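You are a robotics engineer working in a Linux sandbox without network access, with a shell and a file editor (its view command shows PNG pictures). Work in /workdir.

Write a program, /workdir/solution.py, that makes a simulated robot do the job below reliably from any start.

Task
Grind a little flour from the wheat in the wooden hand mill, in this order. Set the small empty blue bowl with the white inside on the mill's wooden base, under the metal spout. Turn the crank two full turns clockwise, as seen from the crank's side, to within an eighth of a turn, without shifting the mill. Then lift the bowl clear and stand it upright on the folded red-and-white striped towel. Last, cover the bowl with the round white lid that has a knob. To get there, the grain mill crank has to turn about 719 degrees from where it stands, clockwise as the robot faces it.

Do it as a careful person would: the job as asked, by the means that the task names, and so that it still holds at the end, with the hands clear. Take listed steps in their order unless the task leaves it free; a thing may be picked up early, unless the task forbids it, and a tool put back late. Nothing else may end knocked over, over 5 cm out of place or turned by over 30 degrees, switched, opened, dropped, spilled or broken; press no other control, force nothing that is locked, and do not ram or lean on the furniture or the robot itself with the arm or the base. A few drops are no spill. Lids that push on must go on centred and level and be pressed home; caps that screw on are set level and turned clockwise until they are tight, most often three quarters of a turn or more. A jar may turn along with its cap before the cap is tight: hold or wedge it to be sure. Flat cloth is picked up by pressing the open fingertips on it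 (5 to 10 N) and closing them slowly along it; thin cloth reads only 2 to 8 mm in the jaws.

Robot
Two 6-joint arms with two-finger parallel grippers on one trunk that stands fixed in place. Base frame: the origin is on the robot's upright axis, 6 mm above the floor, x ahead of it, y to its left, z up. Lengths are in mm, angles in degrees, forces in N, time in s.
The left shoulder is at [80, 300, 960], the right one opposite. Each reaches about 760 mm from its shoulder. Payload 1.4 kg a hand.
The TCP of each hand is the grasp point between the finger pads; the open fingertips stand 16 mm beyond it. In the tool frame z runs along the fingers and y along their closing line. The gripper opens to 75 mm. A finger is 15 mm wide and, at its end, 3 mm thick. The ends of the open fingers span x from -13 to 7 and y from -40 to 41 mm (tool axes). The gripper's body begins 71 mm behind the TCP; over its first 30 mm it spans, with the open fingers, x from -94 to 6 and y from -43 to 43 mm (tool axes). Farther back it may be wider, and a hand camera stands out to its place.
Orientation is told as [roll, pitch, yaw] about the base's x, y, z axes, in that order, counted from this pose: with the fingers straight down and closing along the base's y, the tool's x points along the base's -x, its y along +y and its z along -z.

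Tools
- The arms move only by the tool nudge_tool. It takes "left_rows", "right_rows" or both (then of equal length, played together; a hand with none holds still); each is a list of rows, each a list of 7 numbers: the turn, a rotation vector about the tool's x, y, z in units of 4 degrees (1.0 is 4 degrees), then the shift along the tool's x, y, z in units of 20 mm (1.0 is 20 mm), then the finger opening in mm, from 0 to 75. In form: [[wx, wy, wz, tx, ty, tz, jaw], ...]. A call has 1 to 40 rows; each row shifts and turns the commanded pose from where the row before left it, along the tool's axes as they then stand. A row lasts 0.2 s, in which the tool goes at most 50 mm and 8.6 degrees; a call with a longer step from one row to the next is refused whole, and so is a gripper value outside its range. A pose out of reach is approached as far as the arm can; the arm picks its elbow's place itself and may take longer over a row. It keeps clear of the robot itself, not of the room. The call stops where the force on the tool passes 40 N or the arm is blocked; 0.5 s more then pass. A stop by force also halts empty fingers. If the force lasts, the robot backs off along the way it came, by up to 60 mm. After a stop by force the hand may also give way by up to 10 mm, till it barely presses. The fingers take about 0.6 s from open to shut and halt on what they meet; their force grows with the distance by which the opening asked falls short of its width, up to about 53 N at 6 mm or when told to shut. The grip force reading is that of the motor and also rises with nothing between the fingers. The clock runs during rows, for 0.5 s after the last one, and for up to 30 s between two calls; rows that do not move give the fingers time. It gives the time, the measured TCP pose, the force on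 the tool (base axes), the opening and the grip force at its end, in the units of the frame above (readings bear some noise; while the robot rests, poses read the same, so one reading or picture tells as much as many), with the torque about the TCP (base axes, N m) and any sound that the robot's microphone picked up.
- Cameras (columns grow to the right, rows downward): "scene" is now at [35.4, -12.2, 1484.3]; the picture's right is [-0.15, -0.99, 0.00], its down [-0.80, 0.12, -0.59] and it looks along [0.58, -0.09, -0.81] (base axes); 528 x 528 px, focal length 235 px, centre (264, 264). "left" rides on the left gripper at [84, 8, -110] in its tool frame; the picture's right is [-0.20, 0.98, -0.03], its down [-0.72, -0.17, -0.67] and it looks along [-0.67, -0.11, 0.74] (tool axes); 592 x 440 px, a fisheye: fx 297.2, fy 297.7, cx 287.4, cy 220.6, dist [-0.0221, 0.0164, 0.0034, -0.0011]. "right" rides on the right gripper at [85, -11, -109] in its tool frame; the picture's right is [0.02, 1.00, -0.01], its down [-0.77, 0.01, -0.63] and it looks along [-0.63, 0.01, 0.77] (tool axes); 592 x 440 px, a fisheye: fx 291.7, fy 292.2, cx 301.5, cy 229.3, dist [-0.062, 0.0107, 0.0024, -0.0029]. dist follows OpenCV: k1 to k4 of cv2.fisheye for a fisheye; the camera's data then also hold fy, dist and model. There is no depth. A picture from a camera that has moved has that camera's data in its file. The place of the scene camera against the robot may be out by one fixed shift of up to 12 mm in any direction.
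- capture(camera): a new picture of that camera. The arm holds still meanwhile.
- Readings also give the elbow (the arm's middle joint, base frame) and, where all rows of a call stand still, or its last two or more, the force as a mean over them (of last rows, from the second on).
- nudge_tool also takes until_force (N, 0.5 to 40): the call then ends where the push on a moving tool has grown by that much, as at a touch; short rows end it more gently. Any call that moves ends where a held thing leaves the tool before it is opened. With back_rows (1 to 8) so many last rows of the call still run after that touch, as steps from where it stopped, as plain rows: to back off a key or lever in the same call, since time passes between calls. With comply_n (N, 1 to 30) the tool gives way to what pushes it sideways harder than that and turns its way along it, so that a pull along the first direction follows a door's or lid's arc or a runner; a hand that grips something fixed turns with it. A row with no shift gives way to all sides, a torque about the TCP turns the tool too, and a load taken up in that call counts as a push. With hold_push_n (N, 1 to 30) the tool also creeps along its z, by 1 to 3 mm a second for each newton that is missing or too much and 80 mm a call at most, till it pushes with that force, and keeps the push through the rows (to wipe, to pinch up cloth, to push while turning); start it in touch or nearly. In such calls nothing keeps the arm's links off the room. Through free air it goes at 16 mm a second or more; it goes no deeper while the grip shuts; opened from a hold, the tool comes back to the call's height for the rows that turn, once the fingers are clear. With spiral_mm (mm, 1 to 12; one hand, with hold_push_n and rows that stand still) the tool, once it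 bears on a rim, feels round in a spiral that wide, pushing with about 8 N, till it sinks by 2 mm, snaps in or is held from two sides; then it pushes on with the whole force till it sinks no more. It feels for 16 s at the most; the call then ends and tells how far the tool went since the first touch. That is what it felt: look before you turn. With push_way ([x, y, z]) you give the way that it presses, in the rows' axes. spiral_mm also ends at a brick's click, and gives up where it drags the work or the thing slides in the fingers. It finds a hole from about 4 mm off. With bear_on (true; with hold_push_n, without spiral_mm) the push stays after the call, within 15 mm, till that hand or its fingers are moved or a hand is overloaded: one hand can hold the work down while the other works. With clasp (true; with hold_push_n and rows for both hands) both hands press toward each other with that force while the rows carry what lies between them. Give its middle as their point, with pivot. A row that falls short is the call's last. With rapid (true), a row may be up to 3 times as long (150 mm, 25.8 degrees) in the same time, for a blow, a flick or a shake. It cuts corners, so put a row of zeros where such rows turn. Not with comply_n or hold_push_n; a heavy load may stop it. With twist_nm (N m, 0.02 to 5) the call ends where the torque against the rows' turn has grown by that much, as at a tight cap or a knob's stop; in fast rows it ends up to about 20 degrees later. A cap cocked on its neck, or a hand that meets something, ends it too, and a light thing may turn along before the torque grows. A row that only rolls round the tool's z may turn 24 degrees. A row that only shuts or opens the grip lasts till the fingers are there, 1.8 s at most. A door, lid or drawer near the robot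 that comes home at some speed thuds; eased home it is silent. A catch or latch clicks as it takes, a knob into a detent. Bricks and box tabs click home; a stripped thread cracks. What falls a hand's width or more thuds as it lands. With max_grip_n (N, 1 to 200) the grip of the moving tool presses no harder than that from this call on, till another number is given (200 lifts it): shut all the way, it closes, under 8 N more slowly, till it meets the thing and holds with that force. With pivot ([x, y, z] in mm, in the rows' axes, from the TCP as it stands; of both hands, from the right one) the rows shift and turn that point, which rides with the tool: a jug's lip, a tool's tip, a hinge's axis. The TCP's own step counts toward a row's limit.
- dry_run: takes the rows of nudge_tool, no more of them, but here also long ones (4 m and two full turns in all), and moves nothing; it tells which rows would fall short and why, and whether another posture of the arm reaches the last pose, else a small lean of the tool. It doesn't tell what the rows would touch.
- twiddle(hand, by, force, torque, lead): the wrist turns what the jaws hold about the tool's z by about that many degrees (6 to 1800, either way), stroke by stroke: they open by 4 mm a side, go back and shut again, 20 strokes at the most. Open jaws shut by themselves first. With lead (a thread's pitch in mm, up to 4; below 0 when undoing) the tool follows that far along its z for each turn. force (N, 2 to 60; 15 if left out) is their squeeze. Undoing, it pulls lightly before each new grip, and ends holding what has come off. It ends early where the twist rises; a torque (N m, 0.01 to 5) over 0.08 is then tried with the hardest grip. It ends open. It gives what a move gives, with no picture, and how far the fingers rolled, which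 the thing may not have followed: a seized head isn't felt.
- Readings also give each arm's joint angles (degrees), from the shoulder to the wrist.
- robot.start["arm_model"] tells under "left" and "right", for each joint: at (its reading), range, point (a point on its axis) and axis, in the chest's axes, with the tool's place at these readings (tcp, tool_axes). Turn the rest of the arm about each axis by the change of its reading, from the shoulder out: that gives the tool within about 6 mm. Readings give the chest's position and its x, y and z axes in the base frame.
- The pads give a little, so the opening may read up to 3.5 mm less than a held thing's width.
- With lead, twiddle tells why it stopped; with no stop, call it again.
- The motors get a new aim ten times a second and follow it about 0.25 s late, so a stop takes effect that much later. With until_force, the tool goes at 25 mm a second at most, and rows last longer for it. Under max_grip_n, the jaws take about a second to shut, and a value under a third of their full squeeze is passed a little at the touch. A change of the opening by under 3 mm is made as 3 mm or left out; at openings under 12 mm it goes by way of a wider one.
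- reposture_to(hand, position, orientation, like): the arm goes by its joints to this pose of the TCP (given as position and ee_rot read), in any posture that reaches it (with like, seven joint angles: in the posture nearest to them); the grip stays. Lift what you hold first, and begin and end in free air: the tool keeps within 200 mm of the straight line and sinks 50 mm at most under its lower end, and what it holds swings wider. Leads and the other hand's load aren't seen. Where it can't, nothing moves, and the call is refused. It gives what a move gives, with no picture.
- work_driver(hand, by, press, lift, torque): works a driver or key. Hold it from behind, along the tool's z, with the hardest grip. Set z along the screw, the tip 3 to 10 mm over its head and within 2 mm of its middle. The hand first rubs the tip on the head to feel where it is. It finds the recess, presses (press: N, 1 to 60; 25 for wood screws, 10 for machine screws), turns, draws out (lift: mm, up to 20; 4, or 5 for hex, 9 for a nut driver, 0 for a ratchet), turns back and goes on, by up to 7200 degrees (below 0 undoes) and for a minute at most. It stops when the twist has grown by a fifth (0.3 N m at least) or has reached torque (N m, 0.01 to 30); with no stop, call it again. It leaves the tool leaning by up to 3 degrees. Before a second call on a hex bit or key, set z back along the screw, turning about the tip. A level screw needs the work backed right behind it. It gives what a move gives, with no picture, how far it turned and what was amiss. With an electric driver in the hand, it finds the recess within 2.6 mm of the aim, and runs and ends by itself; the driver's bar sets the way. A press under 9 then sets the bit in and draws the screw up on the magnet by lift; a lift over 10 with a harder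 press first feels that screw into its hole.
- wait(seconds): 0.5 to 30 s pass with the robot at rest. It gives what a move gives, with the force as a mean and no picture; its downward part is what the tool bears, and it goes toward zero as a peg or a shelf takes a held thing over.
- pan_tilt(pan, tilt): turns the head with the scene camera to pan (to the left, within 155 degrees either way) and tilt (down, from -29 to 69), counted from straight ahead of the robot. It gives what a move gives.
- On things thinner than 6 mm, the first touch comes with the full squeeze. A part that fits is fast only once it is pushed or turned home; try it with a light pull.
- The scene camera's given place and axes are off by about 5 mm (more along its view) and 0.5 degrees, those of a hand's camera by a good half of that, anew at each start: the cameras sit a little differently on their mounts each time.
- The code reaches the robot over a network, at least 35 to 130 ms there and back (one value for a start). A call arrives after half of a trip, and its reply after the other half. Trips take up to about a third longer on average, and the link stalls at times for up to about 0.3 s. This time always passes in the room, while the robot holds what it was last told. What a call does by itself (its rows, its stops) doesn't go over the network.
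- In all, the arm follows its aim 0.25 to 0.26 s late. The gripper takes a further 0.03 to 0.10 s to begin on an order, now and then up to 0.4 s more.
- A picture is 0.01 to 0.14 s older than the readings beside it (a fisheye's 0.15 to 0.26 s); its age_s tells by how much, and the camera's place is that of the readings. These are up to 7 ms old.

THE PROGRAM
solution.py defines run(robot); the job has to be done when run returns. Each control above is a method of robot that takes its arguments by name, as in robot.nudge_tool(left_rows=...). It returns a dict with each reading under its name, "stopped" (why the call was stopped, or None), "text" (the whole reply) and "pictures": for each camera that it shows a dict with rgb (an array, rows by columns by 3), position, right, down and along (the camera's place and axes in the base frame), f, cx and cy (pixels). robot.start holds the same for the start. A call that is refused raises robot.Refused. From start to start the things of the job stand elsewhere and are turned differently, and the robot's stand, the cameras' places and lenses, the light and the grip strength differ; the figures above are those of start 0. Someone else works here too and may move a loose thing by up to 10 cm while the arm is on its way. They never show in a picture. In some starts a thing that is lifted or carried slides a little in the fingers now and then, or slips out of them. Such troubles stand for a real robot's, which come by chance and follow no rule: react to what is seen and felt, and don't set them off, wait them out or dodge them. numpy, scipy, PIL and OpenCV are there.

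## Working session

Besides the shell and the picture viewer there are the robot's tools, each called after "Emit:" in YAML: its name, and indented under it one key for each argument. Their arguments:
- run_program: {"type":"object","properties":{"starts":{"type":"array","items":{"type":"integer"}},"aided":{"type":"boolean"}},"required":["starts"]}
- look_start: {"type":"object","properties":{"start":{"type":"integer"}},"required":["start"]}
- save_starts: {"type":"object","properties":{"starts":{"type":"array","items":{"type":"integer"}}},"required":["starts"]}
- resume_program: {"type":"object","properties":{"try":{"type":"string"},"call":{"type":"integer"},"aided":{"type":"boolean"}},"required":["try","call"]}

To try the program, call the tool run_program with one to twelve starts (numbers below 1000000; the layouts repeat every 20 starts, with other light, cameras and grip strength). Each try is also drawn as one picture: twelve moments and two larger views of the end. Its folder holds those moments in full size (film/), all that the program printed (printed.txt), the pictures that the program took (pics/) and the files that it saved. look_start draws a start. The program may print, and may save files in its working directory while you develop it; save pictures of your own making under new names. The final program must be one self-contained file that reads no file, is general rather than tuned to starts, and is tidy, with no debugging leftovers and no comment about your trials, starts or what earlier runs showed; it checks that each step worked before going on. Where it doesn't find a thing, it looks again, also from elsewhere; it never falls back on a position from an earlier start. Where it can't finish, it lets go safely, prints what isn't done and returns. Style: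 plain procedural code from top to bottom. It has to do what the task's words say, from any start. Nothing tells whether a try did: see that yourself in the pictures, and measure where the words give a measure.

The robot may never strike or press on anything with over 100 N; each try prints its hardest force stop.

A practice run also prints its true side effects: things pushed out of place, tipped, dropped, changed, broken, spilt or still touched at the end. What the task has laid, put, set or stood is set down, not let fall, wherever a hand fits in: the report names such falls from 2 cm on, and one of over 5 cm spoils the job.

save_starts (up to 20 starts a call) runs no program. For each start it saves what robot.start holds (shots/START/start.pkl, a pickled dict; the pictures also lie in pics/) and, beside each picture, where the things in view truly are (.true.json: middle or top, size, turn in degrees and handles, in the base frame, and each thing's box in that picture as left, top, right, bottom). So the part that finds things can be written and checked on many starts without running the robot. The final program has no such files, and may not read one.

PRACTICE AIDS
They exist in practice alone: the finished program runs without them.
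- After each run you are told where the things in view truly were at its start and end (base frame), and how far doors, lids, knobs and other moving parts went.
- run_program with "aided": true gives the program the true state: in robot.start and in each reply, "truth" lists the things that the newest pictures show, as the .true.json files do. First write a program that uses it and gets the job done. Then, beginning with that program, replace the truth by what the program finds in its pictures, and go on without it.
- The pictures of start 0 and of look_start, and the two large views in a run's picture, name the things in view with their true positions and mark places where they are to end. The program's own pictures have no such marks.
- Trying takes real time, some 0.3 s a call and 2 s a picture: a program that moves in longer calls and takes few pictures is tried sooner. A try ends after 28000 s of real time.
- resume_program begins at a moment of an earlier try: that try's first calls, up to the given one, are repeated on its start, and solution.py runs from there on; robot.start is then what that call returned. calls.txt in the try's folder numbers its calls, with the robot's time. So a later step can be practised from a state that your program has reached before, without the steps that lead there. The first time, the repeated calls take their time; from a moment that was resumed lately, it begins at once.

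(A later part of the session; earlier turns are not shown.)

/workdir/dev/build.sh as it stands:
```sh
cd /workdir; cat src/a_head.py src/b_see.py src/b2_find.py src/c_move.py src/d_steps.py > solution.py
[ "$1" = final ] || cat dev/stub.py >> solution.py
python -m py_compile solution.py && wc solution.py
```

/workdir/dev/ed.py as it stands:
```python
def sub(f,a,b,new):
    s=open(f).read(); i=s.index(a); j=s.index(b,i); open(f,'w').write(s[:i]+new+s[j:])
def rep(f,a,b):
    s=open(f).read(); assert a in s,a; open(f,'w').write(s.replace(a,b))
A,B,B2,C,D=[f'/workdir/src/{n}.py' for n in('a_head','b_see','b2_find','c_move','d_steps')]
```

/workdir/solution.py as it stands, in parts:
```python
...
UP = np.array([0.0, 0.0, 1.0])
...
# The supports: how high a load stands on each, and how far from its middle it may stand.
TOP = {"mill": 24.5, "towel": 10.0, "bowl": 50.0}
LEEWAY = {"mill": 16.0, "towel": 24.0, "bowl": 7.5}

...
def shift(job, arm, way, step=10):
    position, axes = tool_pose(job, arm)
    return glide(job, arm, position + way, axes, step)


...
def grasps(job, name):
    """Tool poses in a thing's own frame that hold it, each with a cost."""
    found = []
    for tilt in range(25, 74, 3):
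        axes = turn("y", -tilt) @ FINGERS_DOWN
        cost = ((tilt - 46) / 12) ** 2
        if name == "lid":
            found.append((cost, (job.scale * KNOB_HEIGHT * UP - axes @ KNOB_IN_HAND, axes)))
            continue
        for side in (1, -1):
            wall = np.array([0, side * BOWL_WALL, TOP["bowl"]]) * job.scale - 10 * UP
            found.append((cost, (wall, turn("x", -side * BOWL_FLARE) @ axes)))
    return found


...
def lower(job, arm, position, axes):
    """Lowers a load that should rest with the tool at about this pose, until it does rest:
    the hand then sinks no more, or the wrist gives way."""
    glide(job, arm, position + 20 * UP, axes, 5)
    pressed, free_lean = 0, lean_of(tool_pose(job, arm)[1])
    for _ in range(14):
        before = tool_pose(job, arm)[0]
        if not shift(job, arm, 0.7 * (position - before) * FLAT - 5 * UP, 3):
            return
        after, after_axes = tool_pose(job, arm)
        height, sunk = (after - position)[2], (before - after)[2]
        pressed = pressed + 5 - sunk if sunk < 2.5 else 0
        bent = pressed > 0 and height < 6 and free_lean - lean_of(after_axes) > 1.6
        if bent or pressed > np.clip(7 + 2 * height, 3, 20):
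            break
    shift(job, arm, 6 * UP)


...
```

View /workdir/dev/t.jpg

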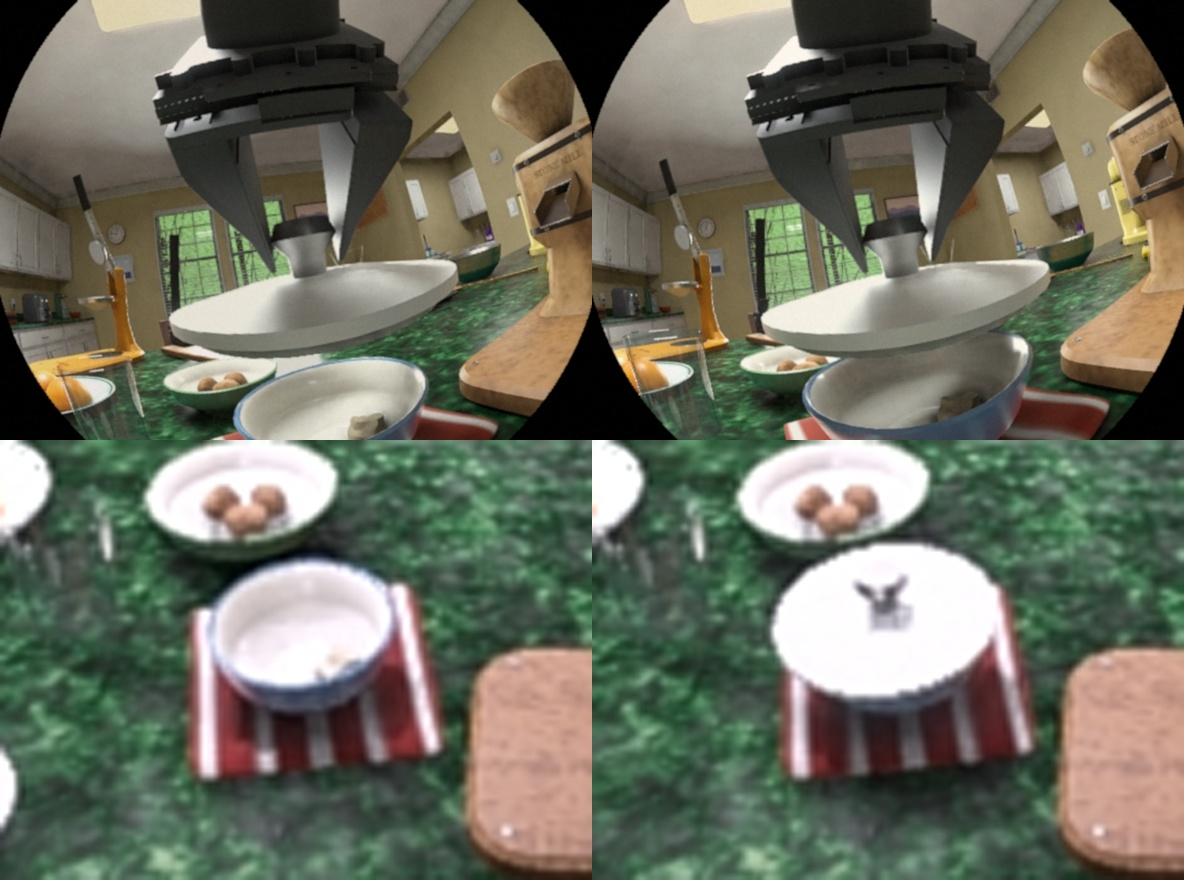

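```bash
cd /workdir && cat dev/off.py; for r in runs/010_* runs/012_*; do echo $r; tail -7 $r/trace.txt | cut -c1-260; done; sh dev/build.sh
```

```text
exec(open('dev/lib.py').read())
for run_ in sys.argv[1:]:
    L,C=load_log(run_); out=[]
    for a,b in zip(L[:-1],L[1:]):
        if a['kind']=='look' and b['kind']=='scene':
            job,arm=revive(a,'after')
            if arm.load!='lid' or not a['ok']: continue
            f=unit(tool_pose(job,arm)[1][:,2]*FLAT); F=np.array([f,np.cross(UP,f),UP])
            T=b['truth']; d=np.array(T[NAMES['lid']]['centre'])-T[NAMES['bowl']]['centre']; j2,_=revive(b,'after')
            print(run_,'true',F@d,'seen',F@(j2.things['lid'][0]-j2.things['bowl'][0]),'tilt',T[NAMES['lid']].get('tilt'),T[NAMES['bowl']].get('tilt'),'bowl moved',F@(np.array(T[NAMES['bowl']]['centre'])-a['truth'][NAMES['bowl']]['centre']))
runs/010_start22
 @153 grip True 27.7 [ 4.4 -0.5  1.3] [-0.1 -2.6  0.1]
 [24@160] look left bowl True lid 0.83, all 0.73, bowl 0.60 d [ 7.8 -3.8 -4.8] r [-0.2  0.5 -1.1] | rel err [3.7 0.4 0.3] lean 1/1 1.9s
 [25@164] look left bowl True lid 0.78, all 0.73, bowl 0.46, bowl 0.46, bowl 0.47 d [ 0.7 -1.6 -1.2] r [-0.  -0.1 -0.5] | rel err [4.8 0.2 0.2] lean 1/1 2.5s
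 approach [-16.  49.  60.  20.  -1.  -5.] tip 0 gap 17 bias [5.3 1.6 1.7] [-0.6 -0.3 -0.6 -2.3  0.7  4.5]
 @170 lower [-0. -0.  8.] [ 1. -0.  7.] [ 1. -0.  2.] [ 2. -1. -0.] [ 3. -1. -2.] [ 3. -1. -2.] [ 0.2 -0.4 -0.1]
[26@174] scene True s 0.940 crank 718/720.5 1.12 bowl None [16. -3.  8.] lid 1.31 [15. -1.  9.] towel None [13.  1.  7.] mill 1.09 [14. -5.  7.] 5 2.1s
The flour is ground, and the bowl stands covered on the towel.
runs/010_start23
 @179 grip True 28.5 [3.7 2.4 1.5] [ 1.2 -2.3 -0.1]
 [28@186] look right bowl True lid 0.99, all 0.96, bowl 0.97 d [3.3 0.8 0.2] r [0.3 0.9 1.1] | rel err [ 3.8 -0.3  0.3] lean 10/11 1.7s
 [29@190] look right bowl True lid 1.01, all 0.69, bowl 0.59 d [ 0.3 -1.8 -2. ] r [-0.3  0.4  0.6] | rel err [ 2.6  0.7 -0.7] lean 8/10 1.7s
 approach [20. 62. 43.  8.  1.  1.] tip 9 gap 22 bias [ 7.4 -3.6  3.2] [-0.1  0.  -0.1  0.3 -1.2 -1.5]
 @199 lower [ 1. -0. 22.] [-0. -1. 12.] [ 1. -0. 13.] [-0.  0.  4.] [1. 1. 3.] [2. 1. 0.] [ 4.  1. -2.] [ 2.  1. -3.] [ 2. -0. -2.] [ 0.4 -2.3  0.1]
[30@203] scene True s 0.940 crank 710/712.2 1.06 bowl None [ 5. -4. -1.] lid 1.45 [ 8. -3. -3.] towel None [ 3. -3. -2.] mill 1.0 [ 9. -4. -2.] 5 1.9s
The flour is ground, and the bowl stands covered on the towel.
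runs/010_start24
 @164 grip True 28.4 [ 1.9  0.9 -1. ] [ 0.2 -1.3  0.2]
 [26@171] look left bowl True lid 0.75, all 0.79, bowl 0.81 d [ 4.7  3.6 -1.1] r [ 0.4 -0.2 -0.7] | rel err [ 2.3  0.8 -0.3] lean 2/1 1.6s
 [27@174] look left bowl True lid 0.68, all 0.75, bowl 0.60 d [ 0.8  0.2 -0.4] r [ 0.  -0.  -0.1] | rel err [2.8 0.2 0.1] lean 1/0 1.7s
 approach [-2. 49. 54. 28.  1. -0.] tip 0 gap 14 bias [ 1.1 -3.3  0. ] [-0.1 -0.   0.4  0.8 -0.2  0.6]
 @181 lower [ 2. -1. 23.] [ 0. -1. 13.] [ 1. -1.  7.] [ 3. -0.  2.] [ 3. -0.  1.] [2. 0. 1.] [ 1. -0.  1.] [-0.3 -0.9  0. ]
[28@185] scene True s 0.937 crank 714/715.3 0.81 bowl None [-4. -7.  2.] lid 1.34 [-2. -6.  2.] towel None [ -5. -11.   2.] mill 0.98 [-2. -6.  2.] 5 2.0s
The flour is ground, and the bowl stands covered on the towel.
runs/010_start25
 @153 grip True 32.4 [-0.3  0.1 -3.9] [ 0.1  0.3 -0.2]
 [25@158] look left bowl True lid 0.83, all 0.94, bowl 1.01 d [ 3.7 -2.5 -2.3] r [-0.1 -0.4  0.2] | rel err [ 2.1  1.1 -0.2] lean 0/1 1.8s
 [26@162] look left bowl True lid 0.80, all 0.84, bowl 0.79 d [ 0.6 -1.7  0.5] r [ 0.   0.4 -0.2] | rel err [ 1.8 -0.1  0.8] lean 0/1 1.8s
 approach [-6. 27. 65. 37. -3. -2.] tip 0 gap 16 bias [5.1 7.7 1.7] [0.  0.9 0.5 1.4 1.6 1.1]
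 @169 lower [ 2. -1.  9.] [1. 0. 6.] [2. 0. 3.] [ 1. -0.  2.] [1. 0. 1.] [ 0. -0.  1.] [-2.  0.  1.] [ 0.  -0.1 -0.2]
[27@173] scene True s 1.053 crank 712/713.2 1.03 bowl None [-9.  3.  1.] lid 1.35 [-6.  5. -1.] towel None [-12.   2.   3.] mill 0.9 [-9.  4.  3.] 5 2.1s
The flour is ground, and the bowl stands covered on the towel.
runs/010_start26
 @174 grip True 28.6 [ 1.9 -0.   0.5] [ 0.3 -1.5  0. ]
 [28@181] look left bowl True lid 0.94, all 0.67, bowl 0.95 d [14.3  1.4 -7.7] r [-0.6  1.4 -1.9] | rel err [ 5.8  0.4 -1.4] lean 4/5 1.7s
 [29@184] look left bowl True lid 0.91, all 0.51, all 0.48, all 0.48, bowl 0.53, bowl 0.53, bowl 0.53 d [-7.2 -0.3  4.5] r [-0.9  1.9 -0.4] | rel err [2.1 1.8 1.1] lean 1/2 4.3s
 approach [-6. 51. 53. 17. -4.  0.] tip 0 gap 17 bias [14.  12.7 12.4] [ 0.4 -0.1  0.1  2.9  2.7 -1.2]
 @189 lower [0. 0. 6.] [ 1. -0.  4.] [ 2. -0.  3.] [ 3. -0.  2.] [ 1. -0.  2.] [0.  0.1 0. ]
[30@193] scene True s 0.966 crank 710/708.8 0.79 bowl None [12. 10.  6.] lid 1.4 [14. 11.  5.] towel None [6. 2. 6.] mill 0.97 [10.  5.  6.] 5 2.2s
The flour is ground, and the bowl stands covered on the towel.
runs/010_start27
 [32@203] look right bowl True lid 0.32, lid 0.27, lid 0.50, all 0.83, bowl 0.89 d [-2.7  2.6 -0.3] r [-0.5 -0.3 -1.5] | rel err [4.7 3.3 3.9] lean 1/4 2.6s
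 [33@207] look right bowl True lid 0.44, lid 0.21, lid 0.19, all 0.73, bowl 0.79 d [-1.1  2.3  0.7] r [0.3 0.  0.2] | rel err [4.2 2.3 3.4] lean 1/2 2.6s
 [34@211] look right bowl True lid 0.57, all 0.72, bowl 0.65 d [ 0.1  1.5 -0.8] r [ 0.   0.1 -1.1] | rel err [4.2 3.5 0.7] lean 2/3 1.8s
 approach [25. 57. 53.  2.  2.  4.] tip 0 gap 17 bias [ 5.1 -8.3  1.8] [-0.5  0.2  0.5  1.1 -1.3 -2.7]
 @217 lower [0. 0. 6.] [1. 1. 5.] [3. 1. 3.] [2. 1. 2.] [2. 1. 2.] [2. 0. 2.] [ 0.1 -0.5 -0. ]
[35@221] scene True s 0.936 crank 730/729.0 0.93 bowl None [ 2. -8.  4.] lid 1.39 [ 6. -9.  2.] towel None [ 4. -8. -0.] mill 1.01 [  7. -11.  -0.] 5 2.2s
The flour is ground, and the bowl stands covered on the towel.
runs/010_start28
 @151 grip True 29.9 [1.1 0.5 0.2] [ 0.2 -0.3  0. ]
 [24@157] look left bowl True lid 0.70, all 0.80, bowl 1.05 d [ 1.7 -3.8 -1. ] r [ 0.3 -0.  -0.4] | rel err [1.1 1.2 0.6] lean 1/1 1.5s
 [25@160] look left bowl True lid 0.61, all 0.77, bowl 0.81 d [ 0.7 -3.7 -0.2] r [ 0.   0.4 -0.1] | rel err [0.4 0.5 0.4] lean 0/1 1.7s
 approach [-8. 39. 62. 32. -2.  1.] tip 0 gap 17 bias [6.3 8.  5.8] [ 0.3  0.4 -0.2  0.8  1.5 -0.7]
 @168 lower [ 0.  0. 23.] [ 1.  1. 18.] [ 0.  1. 10.] [0. 0. 3.] [ 3. -0.  2.] [ 4. -0.  1.] [ 3. -0.  1.] [ 3. -0.  1.] [-0.3 -1.6  0.1]
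[26@172] scene True s 0.978 crank 705/707.3 0.96 bowl None [5. 4. 4.] lid 1.43 [7. 6. 3.] towel None [1. 5. 4.] mill 0.92 [3. 3. 4.] 5 2.4s
The flour is ground, and the bowl stands covered on the towel.
runs/010_start29
 @165 grip True 31.6 [ 0.9  1.  -2.5] [-0.1 -0.  -0.3]
 [27@170] look right bowl True lid 0.81, all 0.98, bowl 1.03 d [3.6 6.3 2.1] r [0.1 0.7 0.3] | rel err [3.2 0.5 1.7] lean 1/1 1.9s
 [28@173] look right bowl True lid 0.75, all 0.68, bowl 0.55 d [ 2.5 -0.1 -2.5] r [1.  0.8 1.2] | rel err [ 3.7 -1.   0.4] lean 2/0 2.0s
 approach [10. 25. 66. 35.  2.  1.] tip 0 gap 17 bias [21.6  3.5 12.2] [ 0.5  1.7  0.   3.3 -0.4  0.6]
 @179 lower [ 5. -2.  8.] [ 2. -1.  6.] [1. 0. 2.] [1. 0. 1.] [1. 1. 1.] [-0. -0.  1.] [-0.2 -0.5  0.1]
[29@183] scene True s 1.066 crank 702/704.1 1.02 bowl None [18.  7.  2.] lid 1.41 [18.  7.  2.] towel None [12. 11.  3.] mill 0.97 [17.  5.  3.] 5 2.4s
The flour is ground, and the bowl stands covered on the towel.
runs/010_start30
 @153 grip True 28.5 [5.3 2.6 3.3] [ 1.8 -3.  -0.5]
 [24@159] look left bowl True lid 0.84, all 0.75, bowl 0.83 d [-7.1 -1.4  6.5] r [ 0.4 -0.3 -0. ] | rel err [-4.   0.1  5.6] lean 3/3 1.7s
 [25@162] look left bowl True lid 0.79, all 0.67, bowl 0.43, bowl 0.46, bowl 0.47 d [-2.  -0.6  0.9] r [ 0.1 -0.6  0.2] | rel err [-1.8 -0.2  2.8] lean 1/1 2.2s
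 approach [ 1. 36. 77. 17.  5.  0.] tip 0 gap 19 bias [ 4.6 -7.4 -0.1] [-0.3  0.1 -0.  -0.4 -3.8 -0.1]
 @171 lower [ 4. -2. 26.] [ 1. -1. 16.] [ 1. -0. 11.] [ 1. -1.  7.] [1. 0. 5.] [3. 0. 3.] [ 5. -0.  3.] [5. 0. 3.] [ 4. -0.  2.] [-0.1 -3.8  0.1]
[26@175] scene True s 0.930 crank 721/720.4 0.88 bowl None [ 3.  1. -2.] lid 1.34 [ 3.  2. -3.] towel None [ 4. -2. -6.] mill 1.03 [ 8.  1. -6.] 5 2.0s
The flour is ground, and the bowl stands covered on the towel.
runs/010_start31
 [25@151] look right bowl True lid 0.80, all 0.98, bowl 0.98 d [ 5.1 -3.9 -2.4] r [1.1 1.1 1.1] | rel err [ 2.1 -1.8  1.2] lean 3/3 2.0s
 [26@155] look right bowl True lid 0.82, all 0.74, bowl 0.41, bowl 0.42, bowl 0.41 d [ 0.7  0.9 -2. ] r [0.2 0.5 0.2] | rel err [ 2.  -1.9  0.2] lean 1/1 2.2s
 [27@158] look right bowl True lid 0.78, all 0.69, bowl 0.42, bowl 0.42, bowl 0.42 d [ 0.4 -0.1  0.8] r [ 0.1  0.2 -0.2] | rel err [ 2.2 -1.6  0.6] lean 1/2 2.3s
 approach [-23.  39.  52.  30.   3.   0.] tip 0 gap 19 bias [13.5 -4.3 14.3] [-0.9  1.   0.1  2.8 -2.8  4.3]
 @166 lower [ 1. -1. 17.] [ 0. -0. 12.] [-0.  0.  6.] [ 0. -0.  3.] [ 1. -1.  1.] [ 1. -1.  1.] [ 1. -0. -0.] [-1.  0.  0.] [-0.3 -1.  -0.4]
[28@170] scene True s 1.055 crank 709/710.0 0.94 bowl None [5. 1. 2.] lid 1.3 [ 5. -1.  2.] towel None [1. 4. 4.] mill 0.83 [2. 4. 4.] 5 2.2s
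The flour is ground, and the bowl stands covered on the towel.
runs/010_start33
 [24@157] look right bowl True lid 0.82, all 0.90, bowl 0.96 d [ 0.6  2.4 -0.8] r [0.4 0.2 1.7] | rel err [ 2.7 -0.6  0.1] lean 1/1 1.8s
 [25@161] look right bowl True lid 0.93, all 0.79, bowl 0.76 d [0.  0.7 0.3] r [0.1 0.2 0.9] | rel err [ 1.4 -1.2  1. ] lean 4/4 1.9s
 [26@164] look right bowl True lid 0.91, all 0.70, bowl 0.61 d [ 0.1 -2.2 -0. ] r [0.1 0.1 0.4] | rel err [ 1.3 -0.7  0.3] lean 3/3 1.8s
 approach [13. 54. 49. 20.  2.  1.] tip 3 gap 19 bias [-0.9  7.6  2.8] [ 0.   0.2 -0.1 -0.3 -0.8 -0.7]
 @169 lower [ 0. -1.  7.] [-0. -2.  1.] [ 1. -0. -1.] [ 1.  0. -0.] [ 0. -0. -0.] [-0.3  0.2 -0.4]
[27@173] scene True s 0.947 crank 712/714.5 0.87 bowl None [ 4. 12.  2.] lid 1.44 [ 5. 11.  2.] towel None [ 0. 12.  1.] mill 0.83 [ 7. 10.  1.] 5 2.1s
The flour is ground, and the bowl stands covered on the towel.
runs/010_start34
 @187 grip True 31.8 [1.5 0.2 0.7] [ 0.4 -0.1  0.2]
 [29@192] look left bowl True lid 0.84, all 0.91, bowl 0.81 d [-1.7 -1.  -2.8] r [-0.2 -0.6 -0.2] | rel err [-2.9  0.2 -0.1] lean 3/3 2.1s
 [30@196] look left bowl True lid 0.81, all 0.86, bowl 0.41, bowl 0.41, bowl 0.41 d [ 2.9 -3.6  1.1] r [ 0.2  0.3 -0.7] | rel err [ 0.3 -0.6  0.5] lean 3/3 2.4s
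 approach [-17.  41.  52.  29.  -1.  -2.] tip 3 gap 21 bias [12.1  0.9  6. ] [ 0.2  0.5 -0.1 -0.4  0.6  2.1]
 @201 lower [ 4. -2.  3.] [ 2. -1.  1.] [ 2. -0.  1.] [ 2. -0. -0.] [1. 0. 0.] [ 0.3  0.  -0.1]
[31@205] scene True s 1.044 crank 706/707.6 0.87 bowl None [16.  1.  5.] lid 1.35 [17.  0.  4.] towel None [14.  1.  5.] mill 0.9 [15.  1.  5.] 5 2.3s
The flour is ground, and the bowl stands covered on the towel.
runs/012_start52
 @205 grip True 31.4 [ 0.9  0.5 -3.5] [ 0.1 -0.4  0.4]
 [29@211] look left bowl True lid 0.94, all 0.67, bowl 0.84 d [ 3.5 -2.6 -1.6] r [-0.6 -0.8 -1.1] | rel err [ 0.6  1.8 -0.2] lean 10/9 1.8s
 [30@214] look left bowl True lid 0.90, all 0.63, bowl 0.68 d [-2.7 -5.9 -1.6] r [ 0.3  0.  -0.6] | rel err [ 0.3 -0.1  1.1] lean 6/6 1.4s
 approach [-16.  47.  45.  24.  -1.  -4.] tip 6 gap 18 bias [18.  -5.6  0.7] [0.6 1.6 0.1 0.5 1.7 4.7]
 @219 lower [-1. -3.  7.] [-0. -2.  1.] [ 1. -1. -0.] [ 0. -0. -2.] [-1.  0.  1.] [ 0.4  0.5 -0.3]
[31@223] scene True s 1.030 crank 710/709.2 0.71 bowl None [17. -2. -1.] lid 1.43 [20.  0. -2.] towel None [ 6. -8.  1.] mill 0.94 [12. -6.  1.] 5 2.2s
The flour is ground, and the bowl stands covered on the towel.
runs/012_start58
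 @226 grip True 32.6 [-2.3  0.6  0.4] [-0.1  0.6 -0.3]
 [34@231] look left bowl True lid 1.08, all 0.83, bowl 0.97 d [-3.5  0.   0.4] r [-0.3 -0.5 -0.7] | rel err [-0.9  1.5  1.4] lean 2/2 1.8s
 [35@237] look left bowl True lid 1.10, all 0.60, bowl 0.59, bowl 0.59, bowl 0.59 d [ 2.5 -2.6 -1.3] r [0.4 0.5 0.8] | rel err [0.8 0.3 0.7] lean 1/1 2.3s
 approach [-2. 31. 60. 33. -1. -2.] tip 0 gap 20 bias [-16.9  13.1 -13. ] [ 0.9 -1.1 -0.3 -3.1  0.7 -1.2]
 @242 lower [4. 1. 5.] [2. 0. 2.] [ 2. -0.  0.] [ 1.  0. -0.] [1. 0. 0.] [0.1 0.3 0.6]
[36@246] scene True s 1.081 crank 717/717.6 0.97 bowl None [ 0. 15.  2.] lid 1.23 [ 2. 14.  1.] towel None [-5.  3.  4.] mill 1.04 [-2.  8.  4.] 5 1.7s
The flour is ground, and the bowl stands covered on the towel.
 1131  6736 54655 solution.py
```

Emit:
run_program:
  starts: [13414,9010]
  aided: true

```text
start 13414: the program ran to its end; ended at 433 s after 213 calls; force stops 0; side effects: none; picture: runs/019_start13414/film.png
truly, at the start (base frame, mm): prep bowl middle [485.0, 60.0, 972.0], turned 77.0 degrees; grain mill's tray top [582.0, -71.0, 972.0], turned 177.0 degrees; grain mill crank middle [467.0, -242.0, 1101.0], turned to 0.6 degrees (shut 0.0, open 360.0); folded tea towel middle [667.0, 108.0, 954.0]; cereal dispenser lid middle [545.0, 345.0, 969.0], turned 17.0 degrees; whisk middle [571.0, 363.0, 772.0], turned -4.0 degrees; wooden spoon middle [570.0, 299.0, 752.0], turned -4.0 degrees; baking tool drawer middle [578.0, 364.0, 768.0], slid to 57.8 (shut 0.0, open 420.0); rolling pin drawer middle [515.0, -360.0, 767.0], slid to 66.3 (shut 0.0, open 420.0); rolling pin middle [396.0, -193.0, 772.0], turned -94.0 degrees; pastry brush middle [545.0, 429.0, 754.0], turned -5.0 degrees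; grain mill middle [579.0, -134.0, 1082.0], turned 177.0 degrees; juice glass middle [734.0, 283.0, 992.0], turned 118.0 degrees; spatula middle [562.0, 490.0, 753.0], turned -4.0 degrees
truly, at the end (base frame, mm): prep bowl middle [659.0, 106.0, 983.0], turned 77.0 degrees; grain mill's tray top [582.0, -71.0, 972.0], turned 177.0 degrees; grain mill crank middle [467.0, -242.0, 1102.0], turned to 719.4 degrees (shut 0.0, open 360.0); folded tea towel middle [668.0, 107.0, 954.0]; cereal dispenser lid middle [656.0, 106.0, 1032.0], turned 3.0 degrees; rolling pin middle [396.0, -193.0, 772.0], turned -94.0 degrees; grain mill middle [579.0, -134.0, 1082.0], turned 177.0 degrees; rolling pin drawer middle [515.0, -360.0, 767.0], slid to 66.3 (shut 0.0, open 420.0); whisk middle [571.0, 363.0, 772.0], turned -4.0 degrees
truly, parts that move: grain mill crank turns from 0 (shut) to 360 (open) degrees: 0.6 at the start, 0.6 to 719.4 on the way, 719.4 at the end; baking tool drawer slides from 0 (shut) to 420 (open) mm: 57.8 at the start, 57.8 to 57.8 on the way, 57.8 at the end; rolling pin drawer slides from 0 (shut) to 420 (open) mm: 66.3 at the start, 66.3 to 66.3 on the way, 66.3 at the end
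The flour is ground, and the bowl stands covered on the towel. 213 calls 110 s cpu

start 9010: the program ran to its end; ended at 378 s after 174 calls; force stops 0; side effects: none; picture: runs/019_start9010/film.png
truly, at the start (base frame, mm): prep bowl middle [447.0, 333.0, 876.0], turned -167.0 degrees; grain mill's tray top [539.0, 146.0, 875.0], turned 179.0 degrees; grain mill crank middle [443.0, -12.0, 991.0], turned to 0.6 degrees (shut 0.0, open 360.0); folded tea towel middle [628.0, 309.0, 860.0]; cereal dispenser lid middle [511.0, 512.0, 873.0], turned -109.0 degrees; rolling pin drawer middle [480.0, -213.0, 692.0], slid to 51.5 (shut 0.0, open 376.0); probe thermometer middle [631.0, -352.0, 861.0], turned 127.0 degrees; rolling pin middle [376.0, -62.0, 698.0], turned -95.0 degrees; cutting board middle [524.0, -21.0, 681.0], turned -96.0 degrees; wooden spoon middle [776.0, -343.0, 859.0], turned 92.0 degrees; grain mill middle [539.0, 90.0, 974.0], turned 179.0 degrees
truly, at the end (base frame, mm): prep bowl middle [639.0, 306.0, 885.0], turned -168.0 degrees; grain mill's tray top [539.0, 146.0, 875.0], turned 179.0 degrees; grain mill crank middle [443.0, -11.0, 999.0], turned to 711.0 degrees (shut 0.0, open 360.0); folded tea towel middle [628.0, 308.0, 859.0]; cereal dispenser lid middle [646.0, 304.0, 929.0], turned -133.0 degrees; grain mill middle [539.0, 90.0, 974.0], turned 179.0 degrees
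truly, parts that move: grain mill crank turns from 0 (shut) to 360 (open) degrees: 0.6 at the start, 0.6 to 711 on the way, 711 at the end; rolling pin drawer slides from 0 (shut) to 376 (open) mm: 51.5 at the start, 51.5 to 51.5 on the way, 51.5 at the end; baking tool drawer slides from 0 (shut) to 376 (open) mm: 0 at the start, 0 to 0 on the way, 0 at the end; cookie cutter drawer slides from 0 (shut) to 376 (open) mm: 39 at the start, 39 to 39 on the way, 39 at the end
The flour is ground, and the bowl stands covered on the towel. 174 calls 88 s cpu
```

```bash
cd /workdir && sh dev/build.sh final; tail -42 runs/019_start13414/trace.txt | cut -c1-240; echo; tail -14 runs/019_start9010/trace.txt | cut -c1-240; python dev/off.py $(cd runs; ls -d 010* 012* 019*)
```

```text
 1050  6422 49353 solution.py
 [12@74] look right crank True all 0.83, crank 0.55, crank 0.54, crank 0.55 d [-2.3  0.7 -1.9] r [ 0.5  0.7 -0.6] crank 272>261/260.2 2.2s
   stroke True 359 felt 358 w 26.9 26.9 F [-5.3, -2.4, 4.2] mill [582.3 -71.6]
 [13@82] look right crank True all 0.79, crank 0.69 d [ 3.   1.  -1.8] r [0.4 0.2 0.1] crank 358>358/358.0 1.9s
   stroke True 449 felt 447 w 27.5 27.5 F [-3.6, -2.0, 1.0] mill [582.3 -71.6]
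 [14@90] look right crank True all 0.52, all 0.52, all 0.51, crank 0.45, crank 0.46, crank 0.51 d [-0.5 -8.5 -0.8] r [0.6 0.3 2.9] crank 447>448/452.8 4.4s
   stroke True 539 felt 524 w 27.2 26.6 F [-3.4, -3.9, 2.7] mill [582.3 -71.6]
 [15@98] look right crank True all 0.68, crank 0.69 d [ 0.5 10.6  6.4] r [-1.6 -1.4 -2.7] crank 524>523/521.9 1.5s
   stroke True 629 felt 630 w 27.5 27.2 F [1.5, 3.4, 1.6] mill [582.3 -71.6]
 [16@107] look right crank True all 0.84, crank 0.61 d [-0.2 -1.8 -1.9] r [ 0.3 -0.   0.5] crank 630>621/620.5 1.9s
   stroke True 719 felt 717 w 27.8 27.5 F [-5.4, -3.5, 2.7] mill [582.3 -71.6]
[17@115] scene True s 1.047 crank 718/719.4 0.9 bowl 1.23 [ 5. -5.  7.] lid 1.45 [5. 0. 7.] towel 1.44 [ 7. -2.  7.] mill 0.83 [ 4. -4.  7.] 9 2.8s
bowl>towel left cost 1.0 tilt 56 side 55 spot [-14.    0.2]
 [18@118] look left bowl True all 0.90, bowl 0.91 d [ 4.9 -3.2  6. ] r [ 1.5 -0.7 -1. ] 2.1s
 [19@122] look left bowl True all 0.88, bowl 0.83 d [-1.2 -2.4 -1.9] r [-0.  -0.1  0.1] 1.9s
 approach [-31.  41.  57.  27.  -5. -22.] tip 0 gap 25 bias [ 3.9 -4.6  4. ] [-0.4  0.1 -0.1 -0.1 -0.5  1.7]
 @127 grip True 9.6 [ 0.8 -2.2 -4.7] [-0.7  0.3 -0.6]
 [20@134] look left towel True bowl 0.95, all 0.90, towel 0.87 d [-1.5  4.   0.1] r [-0.5 -0.4  0.2] | rel err [-3.5 -0.1 -0.5] lean 4/2 1.7s
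 [21@140] look left towel True bowl 0.92, all 0.79, towel 0.81 d [1.4 2.7 0.3] r [0.  0.2 0. ] | rel err [-2.6 -0.7 -0.1] lean 1/5 1.8s
 approach [-10.  40.  66.  15.   9. -14.] tip 0 gap 15 bias [ 2.7 -0.7  2.9] [ 0.1  0.  -0.1 -0.4 -0.1  1.5]
 @147 lower [ 1.  1. 17.] [ 1.  1. 15.] [ 0. -1.  8.] [ 2. -1.  6.] [ 3. -1.  3.] [ 2. -2.  2.] [ 2. -1.  3.] [-0.8 -1.7 -0.1]
[22@151] scene True s 1.047 crank 718/719.4 0.9 bowl 1.01 [12. -2.  3.] lid 1.46 [5. 0. 7.] towel 1.29 [ 6. -2.  7.] mill 0.88 [ 5. -4.  7.] 9 2.8s
lid>bowl left cost 4.2 tilt 55 side 0 spot [0 0]
 [23@155] look left lid True all 0.89, lid 1.23 d [-2.2  0.4  3.5] r [-0.5 -0.   0.3] 2.2s
 [24@159] look left lid True all 0.78, lid 1.06 d [ 0.2  0.1 -1.2] r [-0.1 -0.4  0. ] 1.4s
 approach [  5.  11. 107.   8.   1.   0.] tip 0 gap 14 bias [ 0.5 -0.1  2.9] [ 0.2 -0.2 -0.2 -0.6  0.1  0.8]
 @164 grip True 32.0 [ 0.3 -0.1 -0.3] [ 0.1 -0.1 -0. ]
 [25@169] look left bowl True lid 0.86, all 0.67, bowl 0.68 d [ 3.5 -5.  -4. ] r [ 0.3  0.4 -0.5] | rel err [ 0.4  1.9 -0.5] lean 6/6 1.8s
 [26@172] look left bowl True lid 0.85, all 0.68, bowl 0.45, bowl 0.45, bowl 0.45 d [ 5.9 -4.1  0.7] r [ 0.3  0.4 -1.6] | rel err [ 7.6 -1.9 -0.8] lean 5/6 2.6s
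 approach [-19.  40.  53.  30.  -4.  -3.] tip 3 gap 21 bias [11.4 -3.1  6.6] [-0.1  0.4 -0.1 -0.3  1.4  1.9]
 @177 lower [ 1. -1. 14.] [ 1. -1.  7.] [ 2. -1. -1.] [ 1. -0. -1.] [-1. -0. -1.] [ 0.5  0.9 -0.3]
[27@181] scene True s 1.047 crank 718/719.4 0.9 bowl None [ 5. -4.  8.] lid 1.34 [ 6. -3.  8.] towel None [ 6. -2.  7.] mill 0.89 [ 6. -4.  7.] 5 2.1s
lid>bowl left cost 1.2 tilt 58 side 0 spot [0 0]
 [28@184] look left lid True all 0.80, lid 0.90 d [-3.2  5.8  3. ] r [ 0.4 -0.   1.3] 1.9s
 [29@187] look left lid True all 0.82, lid 0.92 d [-0.9 -1.2 -0.1] r [0.4 0.9 1. ] 1.6s
 approach [-17.  38.  58.  25.   3.   0.] tip 0 gap 21 bias [ 9.8 -5.9 11.5] [-0.   0.1 -0.1  1.1 -0.6  1.2]
 @192 grip True 32.0 [ 2.9 -0.3 -2.2] [-0.1 -0.8 -0.2]
 [30@198] look left bowl True lid 0.86, all 0.85, bowl 0.87 d [-0.7 -0.8 -1.3] r [-0.2 -0.7 -0.8] | rel err [ 5.1 -1.  -0.1] lean 1/1 2.3s
 [31@202] look left bowl True lid 0.83, all 0.72, bowl 0.53, bowl 0.53, bowl 0.53 d [-2.9 -0.1  0.9] r [ 0.3 -0.2  0.5] | rel err [ 2.8 -1.1  0.3] lean 0/1 2.5s
 approach [-18.  41.  52.  29.  -1.  -2.] tip 0 gap 17 bias [ 4.8 -4.9  7.4] [-0.2 -0.  -0.1  0.4 -0.6  1.6]
 @209 lower [ 0. -1. 14.] [ 0. -0.  7.] [0. 0. 4.] [ 2. -1.  2.] [ 2. -0.  1.] [ 1. -0.  1.] [-0. -1.  1.] [-0.4 -1.4  0.5]
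[32@213] scene True s 1.047 crank 718/719.4 0.91 bowl None [ 2. -3.  9.] lid 1.36 [ 5. -3.  9.] towel None [ 6. -2.  7.] mill 0.88 [ 6. -4.  7.] 5 2.1s
The flour is ground, and the bowl stands covered on the towel.

 approach [ 10.  41.  77.  17.  14. -11.] tip 0 gap 8 bias [-13.8  -5.2  -6.2] [-0.3 -0.1  0.3 -0.3 -0.9  1. ]
 @137 lower [-1.  2. 18.] [-1. -1. 13.] [ 1. -1. 11.] [ 4.  0. 11.] [ 5. -0.  8.] [ 5. -1.  5.] [ 5. -0.  4.] [ 4. -0.  5.] [-0.  -3.2 -0.6]
[21@141] scene True s 0.935 crank 711/711.0 0.79 bowl 1.18 [-7. -3. -3.] lid 1.54 [-6. -0. -2.] towel 1.33 [-9. -3. -1.] mill 0.96 [-10.  -2.  -1.] 9 2.7s
lid>bowl left cost 0.0 tilt 46 side 0 spot [0 0]
 [22@145] look left lid True all 1.13, lid 1.26 d [2.1 2.9 0.4] r [-0.2  0.3  0.4] 1.8s
 [23@148] look left lid True all 1.05, lid 1.22 d [ 0.9 -1.   0.4] r [-0.   0.5  0. ] 1.6s
 approach [ 26.  25. 106.   2.   3.   0.] tip 0 gap 16 bias [-8.4 -3.5 -2.7] [-0.2  0.1  0.1  0.5 -1.3  0.8]
 @152 grip True 28.2 [ 2.7  0.6 -0.7] [ 0.8 -1.1 -0.4]
 [24@158] look left bowl True lid 0.89, all 1.07, bowl 1.04 d [-2.8  0.4 -0.3] r [-1.  -0.6 -0.4] | rel err [-1.2  2.4  0.6] lean 1/1 1.4s
 [25@161] look left bowl True lid 0.73, all 0.88, bowl 0.73 d [-0.3 -1.1  0.7] r [-0.  -0.2  0.1] | rel err [-1.2  1.5  1.5] lean 0/2 1.6s
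 approach [ 1. 39. 71. 23.  1.  0.] tip 0 gap 14 bias [-13.5  -2.   -5.5] [-0.1 -0.1  0.2 -0.2 -0.4  0.2]
 @170 lower [ 3. -1. 27.] [ 1. -0. 18.] [ 1. -1. 12.] [-0. -0.  5.] [ 0. -0.  2.] [2. 0. 2.] [5. 0. 1.] [ 4. -1.  0.] [ 4. -0.  1.] [ 0.2 -2.8  0.1]
[26@174] scene True s 0.935 crank 711/711.0 0.79 bowl None [-7. -3. -1.] lid 1.36 [-9. -2. -2.] towel None [-9. -3. -1.] mill 0.97 [-10.  -2.  -1.] 5 1.7s
The flour is ground, and the bowl stands covered on the towel.
010_start22 true [-2.9 -0.9 43. ] seen [-4.   0.7 47. ] tilt 1 1 bowl moved [ 1.2 -0.7 -1. ]
010_start23 true [ 1.3  0.6 45. ] seen [ 4.3  1.1 47. ] tilt 1 1 bowl moved [ 0.9 -0.4 -1. ]
010_start24 true [-3.8 -2.3 44. ] seen [-2.6 -1.2 46.8] tilt 1 1 bowl moved [1.  0.1 0. ]
010_start25 true [-2.9 -1.2 51. ] seen [-0.2  1.4 52.7] tilt 0 0 bowl moved [ 1.   0.1 -2. ]
010_start26 true [ 1.2 -1.9 46. ] seen [ 2.9 -0.4 48.3] tilt 1 1 bowl moved [ 1.   0.1 -1. ]
010_start27 true [13.8  1.5 44. ] seen [15.9 -2.  46.8] tilt 2 2 bowl moved [0. 0. 0.]
010_start27 true [-3. -2. 45.] seen [ 0.1 -4.4 46.8] tilt 1 1 bowl moved [ 0.  0. -1.]
010_start28 true [ 3.   0.4 46. ] seen [ 5.4  2.1 48.9] tilt 0 0 bowl moved [0. 0. 0.]
010_start29 true [-1.5 -2.8 50. ] seen [-0.9 -3.3 53.3] tilt 2 2 bowl moved [-0.8  1.2 -1. ]
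010_start30 true [ 8.  -4.1 44. ] seen [ 7.8 -3.4 46.5] tilt 1 1 bowl moved [ 0.  0. -1.]
010_start31 true [-1.3  0.5 49. ] seen [-0.9 -1.1 52.8] tilt 2 2 bowl moved [ 0.  0. -1.]
010_start33 true [ 1.7 -1.4 45. ] seen [ 2.1 -3.  47.3] tilt 1 1 bowl moved [ 0.  0. -2.]
010_start34 true [ 2.6  1.8 50. ] seen [ 4.5  1.2 52.2] tilt 1 1 bowl moved [ 1.   0.3 -1. ]
012_start52 true [-0.7 -1.2 49. ] seen [ 1.6  1.9 51.5] tilt 0 0 bowl moved [ 1.   0.3 -1. ]
012_start58 true [-9.   0.1 51. ] seen [-7.7  0.5 54. ] tilt 0 0 bowl moved [ 0.  0. -1.]
012_start58 true [-2.  0. 51.] seen [-0.1 -1.  54. ] tilt 1 1 bowl moved [ 0.  0. -1.]
019_start13414 true [-9.5  0.1 49. ] seen [-8.2  1.8 52.3] tilt 3 3 bowl moved [ 0.  0. -1.]
019_start13414 true [-2.9 -0.8 49. ] seen [-0.2 -0.2 52.3] tilt 2 2 bowl moved [0. 0. 0.]
019_start9010 true [ 7. -2. 44.] seen [ 5.4 -0.8 46.8] tilt 1 1 bowl moved [ 0.  0. -1.]
```

```bash
cd /workdir && cat > dev/low.py <<'E'
import re,glob,numpy as np
for f in sorted(glob.glob('runs/01[029]*/trace.txt')):
    kind=None
    for l in open(f):
        m=re.match(r'(\w+>\w+)',l)
        if m: kind=m.group(1)
        if ' lower ' in l:
            V=np.array([[float(x) for x in v.split()] for v in re.findall(r'\[([^\]]*)\]',l)])[:-2]
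            p=0; stop=len(V)-1
            for k in range(1,len(V)):
                sunk=V[k-1,2]-V[k,2]; p=p+5-sunk if sunk<2.5 else 0
                if p>np.clip(2*V[k,2]-1,2,20): stop=k; break
            print(kind,f[5:-10],V[:,2].astype(int),'stop',stop,'/',len(V)-1,'drop',V[stop,2]-V[-1,2],'x',V[stop,0],V[-1,0])
E
python dev/low.py | sort
```

```text
bowl>mill 010_start22 [17 10  7  6  3  3  3  3] stop 6 / 7 drop 0.0 x 5.0 4.0
bowl>mill 010_start23 [20  9  5  2  1  1] stop 4 / 5 drop 0.0 x 3.0 3.0
bowl>mill 010_start24 [20 20 14 10  5  2  2  2  2] stop 6 / 8 drop 0.0 x 3.0 3.0
bowl>mill 010_start25 [20 19 11  4  1  1  1] stop 5 / 6 drop 0.0 x 3.0 2.0
bowl>mill 010_start26 [13 10  4  2  2  2] stop 4 / 5 drop 0.0 x 3.0 3.0
bowl>mill 010_start27 [9 3 2 1 1] stop 2 / 4 drop 1.0 x 1.0 3.0
bowl>mill 010_start28 [19 19 14  8  4  2  2  2] stop 6 / 7 drop 0.0 x 4.0 3.0
bowl>mill 010_start29 [16  8  3  2  2  2] stop 3 / 5 drop 0.0 x 2.0 1.0
bowl>mill 010_start30 [16  8  5  5  3  1] stop 4 / 5 drop 2.0 x 1.0 1.0
bowl>mill 010_start31 [8 5 3 2 1] stop 3 / 4 drop 1.0 x 1.0 0.0
bowl>mill 010_start33 [14 10  4  2  1  1] stop 4 / 5 drop 0.0 x 3.0 4.0
bowl>mill 010_start34 [7 6 6 5 4] stop 3 / 4 drop 1.0 x 1.0 1.0
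bowl>mill 012_start52 [26 21 16 12  7  1  1  1] stop 6 / 7 drop 0.0 x 2.0 2.0
bowl>mill 012_start58 [20 13  5  2  2  2] stop 4 / 5 drop 0.0 x 2.0 2.0
bowl>mill 019_start13414 [19 13 10  6  1  1  0] stop 5 / 6 drop 1.0 x 1.0 2.0
bowl>mill 019_start9010 [20 18 14  9  4  1  0  0] stop 6 / 7 drop 0.0 x 3.0 4.0
bowl>towel 010_start22 [22 19 16 11  8  7  6  4  3] stop 7 / 8 drop 1.0 x 3.0 4.0
bowl>towel 010_start23 [30 16  5  4  2  1] stop 4 / 5 drop 1.0 x 2.0 2.0
bowl>towel 010_start24 [23 21 17 11  7  4  1 -1 -2] stop 7 / 8 drop 1.0 x 5.0 5.0
bowl>towel 010_start25 [21 19 11  5  4  1  0] stop 6 / 6 drop 0.0 x 2.0 2.0
bowl>towel 010_start26 [28 27 19 19 12  9  7  4  4  3] stop 9 / 9 drop 0.0 x 3.0 3.0
bowl>towel 010_start27 [24 20 10  9  5  4  2  1] stop 6 / 7 drop 1.0 x 2.0 4.0
bowl>towel 010_start28 [16 12 13  5  3  1 -1 -2] stop 5 / 7 drop 3.0 x 4.0 3.0
bowl>towel 010_start29 [17 15 10  4  0 -2 -3] stop 5 / 6 drop 1.0 x 4.0 3.0
bowl>towel 010_start30 [18 16 15 10  9  8  5  4  4] stop 8 / 8 drop 0.0 x 5.0 5.0
bowl>towel 010_start31 [17  9  1 -1 -2] stop 3 / 4 drop 1.0 x 2.0 2.0
bowl>towel 010_start33 [24 -1 -1 -2] stop 2 / 3 drop 1.0 x 1.0 2.0
bowl>towel 010_start34 [22 20 11  6  5  2  0 -1] stop 6 / 7 drop 1.0 x 3.0 3.0
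bowl>towel 012_start52 [17 16 13 11  8  6  6] stop 6 / 6 drop 0.0 x 3.0 3.0
bowl>towel 012_start52 [20 17 13  6  5  4] stop 5 / 5 drop 0.0 x 3.0 3.0
bowl>towel 012_start58 [15 16 12  9  7  7  6] stop 6 / 6 drop 0.0 x 3.0 3.0
bowl>towel 012_start58 [20 18 12  8  8  7  6  6] stop 6 / 7 drop 0.0 x 3.0 2.0
bowl>towel 019_start13414 [17 15  8  6  3  2] stop 5 / 5 drop 0.0 x 2.0 2.0
bowl>towel 019_start9010 [18 13 11 11  8  5  4] stop 6 / 6 drop 0.0 x 5.0 5.0
lid>bowl 010_start22 [ 8  7  2  0 -2] stop 3 / 4 drop 2.0 x 2.0 3.0
lid>bowl 010_start23 [22 12 13  4  3  0 -2 -3] stop 6 / 7 drop 1.0 x 4.0 2.0
lid>bowl 010_start24 [23 13  7  2  1  1] stop 4 / 5 drop 0.0 x 3.0 2.0
lid>bowl 010_start25 [9 6 3 2 1 1] stop 3 / 5 drop 1.0 x 1.0 0.0
lid>bowl 010_start26 [6 4 3 2] stop 2 / 3 drop 1.0 x 2.0 3.0
lid>bowl 010_start27 [15  7  8  5  1  0  0] stop 5 / 6 drop 0.0 x 4.0 3.0
lid>bowl 010_start27 [6 5 3 2 2] stop 2 / 4 drop 1.0 x 3.0 2.0
lid>bowl 010_start28 [23 18 10  3  2  1  1] stop 4 / 6 drop 1.0 x 3.0 3.0
lid>bowl 010_start29 [8 6 2 1 1] stop 3 / 4 drop 0.0 x 1.0 1.0
lid>bowl 010_start30 [26 16 11  7  5  3  3  3] stop 5 / 7 drop 0.0 x 3.0 5.0
lid>bowl 010_start31 [17 12  6  3  1  1  0] stop 4 / 6 drop 1.0 x 1.0 1.0
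lid>bowl 010_start33 [ 7  1 -1  0] stop 2 / 3 drop -1.0 x 1.0 1.0
lid>bowl 010_start34 [17 17 17 12  8  6  4  0 -1 -2] stop 8 / 9 drop 1.0 x 2.0 4.0
lid>bowl 010_start34 [3 1 1 0] stop 1 / 3 drop 1.0 x 2.0 2.0
lid>bowl 012_start52 [ 7  1  0 -2] stop 2 / 3 drop 2.0 x 1.0 0.0
lid>bowl 012_start58 [ 8  2 -1 -2] stop 3 / 3 drop 0.0 x 1.0 1.0
lid>bowl 012_start58 [5 2 0 0] stop 2 / 3 drop 0.0 x 2.0 1.0
lid>bowl 019_start13414 [14  7  4  2  1  1] stop 4 / 5 drop 0.0 x 2.0 1.0
lid>bowl 019_start13414 [14  7 -1 -1] stop 3 / 3 drop 0.0 x 1.0 1.0
lid>bowl 019_start9010 [27 18 12  5  2  2  1  0] stop 5 / 7 drop 2.0 x 2.0 4.0
```

```bash
cd /workdir && cat > /tmp/e.py <<'E'
exec(open('dev/ed.py').read())
rep(A,'"towel": 10.0, "bowl": 50.0}','"towel": 10.0, "bowl": 51.0}')
rep(A,'"towel": 24.0, "bowl": 7.5}','"towel": 24.0, "bowl": 7.0}')
rep(D,'* job.scale - 10 * UP','* job.scale - 11 * UP')
rep(D,'pressed > np.clip(7 + 2 * height, 3, 20)','pressed > np.clip(2 + 2 * height, 3, 20)')
rep(D,'''            break
    shift(job, arm, 6 * UP)''','''            break
    shift(job, arm, 5 * UP)''')
E
python /tmp/e.py && sh dev/build.sh final && cp solution.py solution_020.py && diff solution_015.py solution.py
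```

```text
 1050  6422 49353 solution.py
81,82c81,82
< TOP = {"mill": 24.5, "towel": 10.0, "bowl": 50.0}
< LEEWAY = {"mill": 16.0, "towel": 24.0, "bowl": 7.5}
---
> TOP = {"mill": 24.5, "towel": 10.0, "bowl": 51.0}
> LEEWAY = {"mill": 16.0, "towel": 24.0, "bowl": 7.0}
764c764
<             wall = np.array([0, side * BOWL_WALL, TOP["bowl"]]) * job.scale - 10 * UP
---
>             wall = np.array([0, side * BOWL_WALL, TOP["bowl"]]) * job.scale - 11 * UP
875c875
<         if bent or pressed > np.clip(7 + 2 * height, 3, 20):
---
>         if bent or pressed > np.clip(2 + 2 * height, 3, 20):
877c877
<     shift(job, arm, 6 * UP)
---
>     shift(job, arm, 5 * UP)
```

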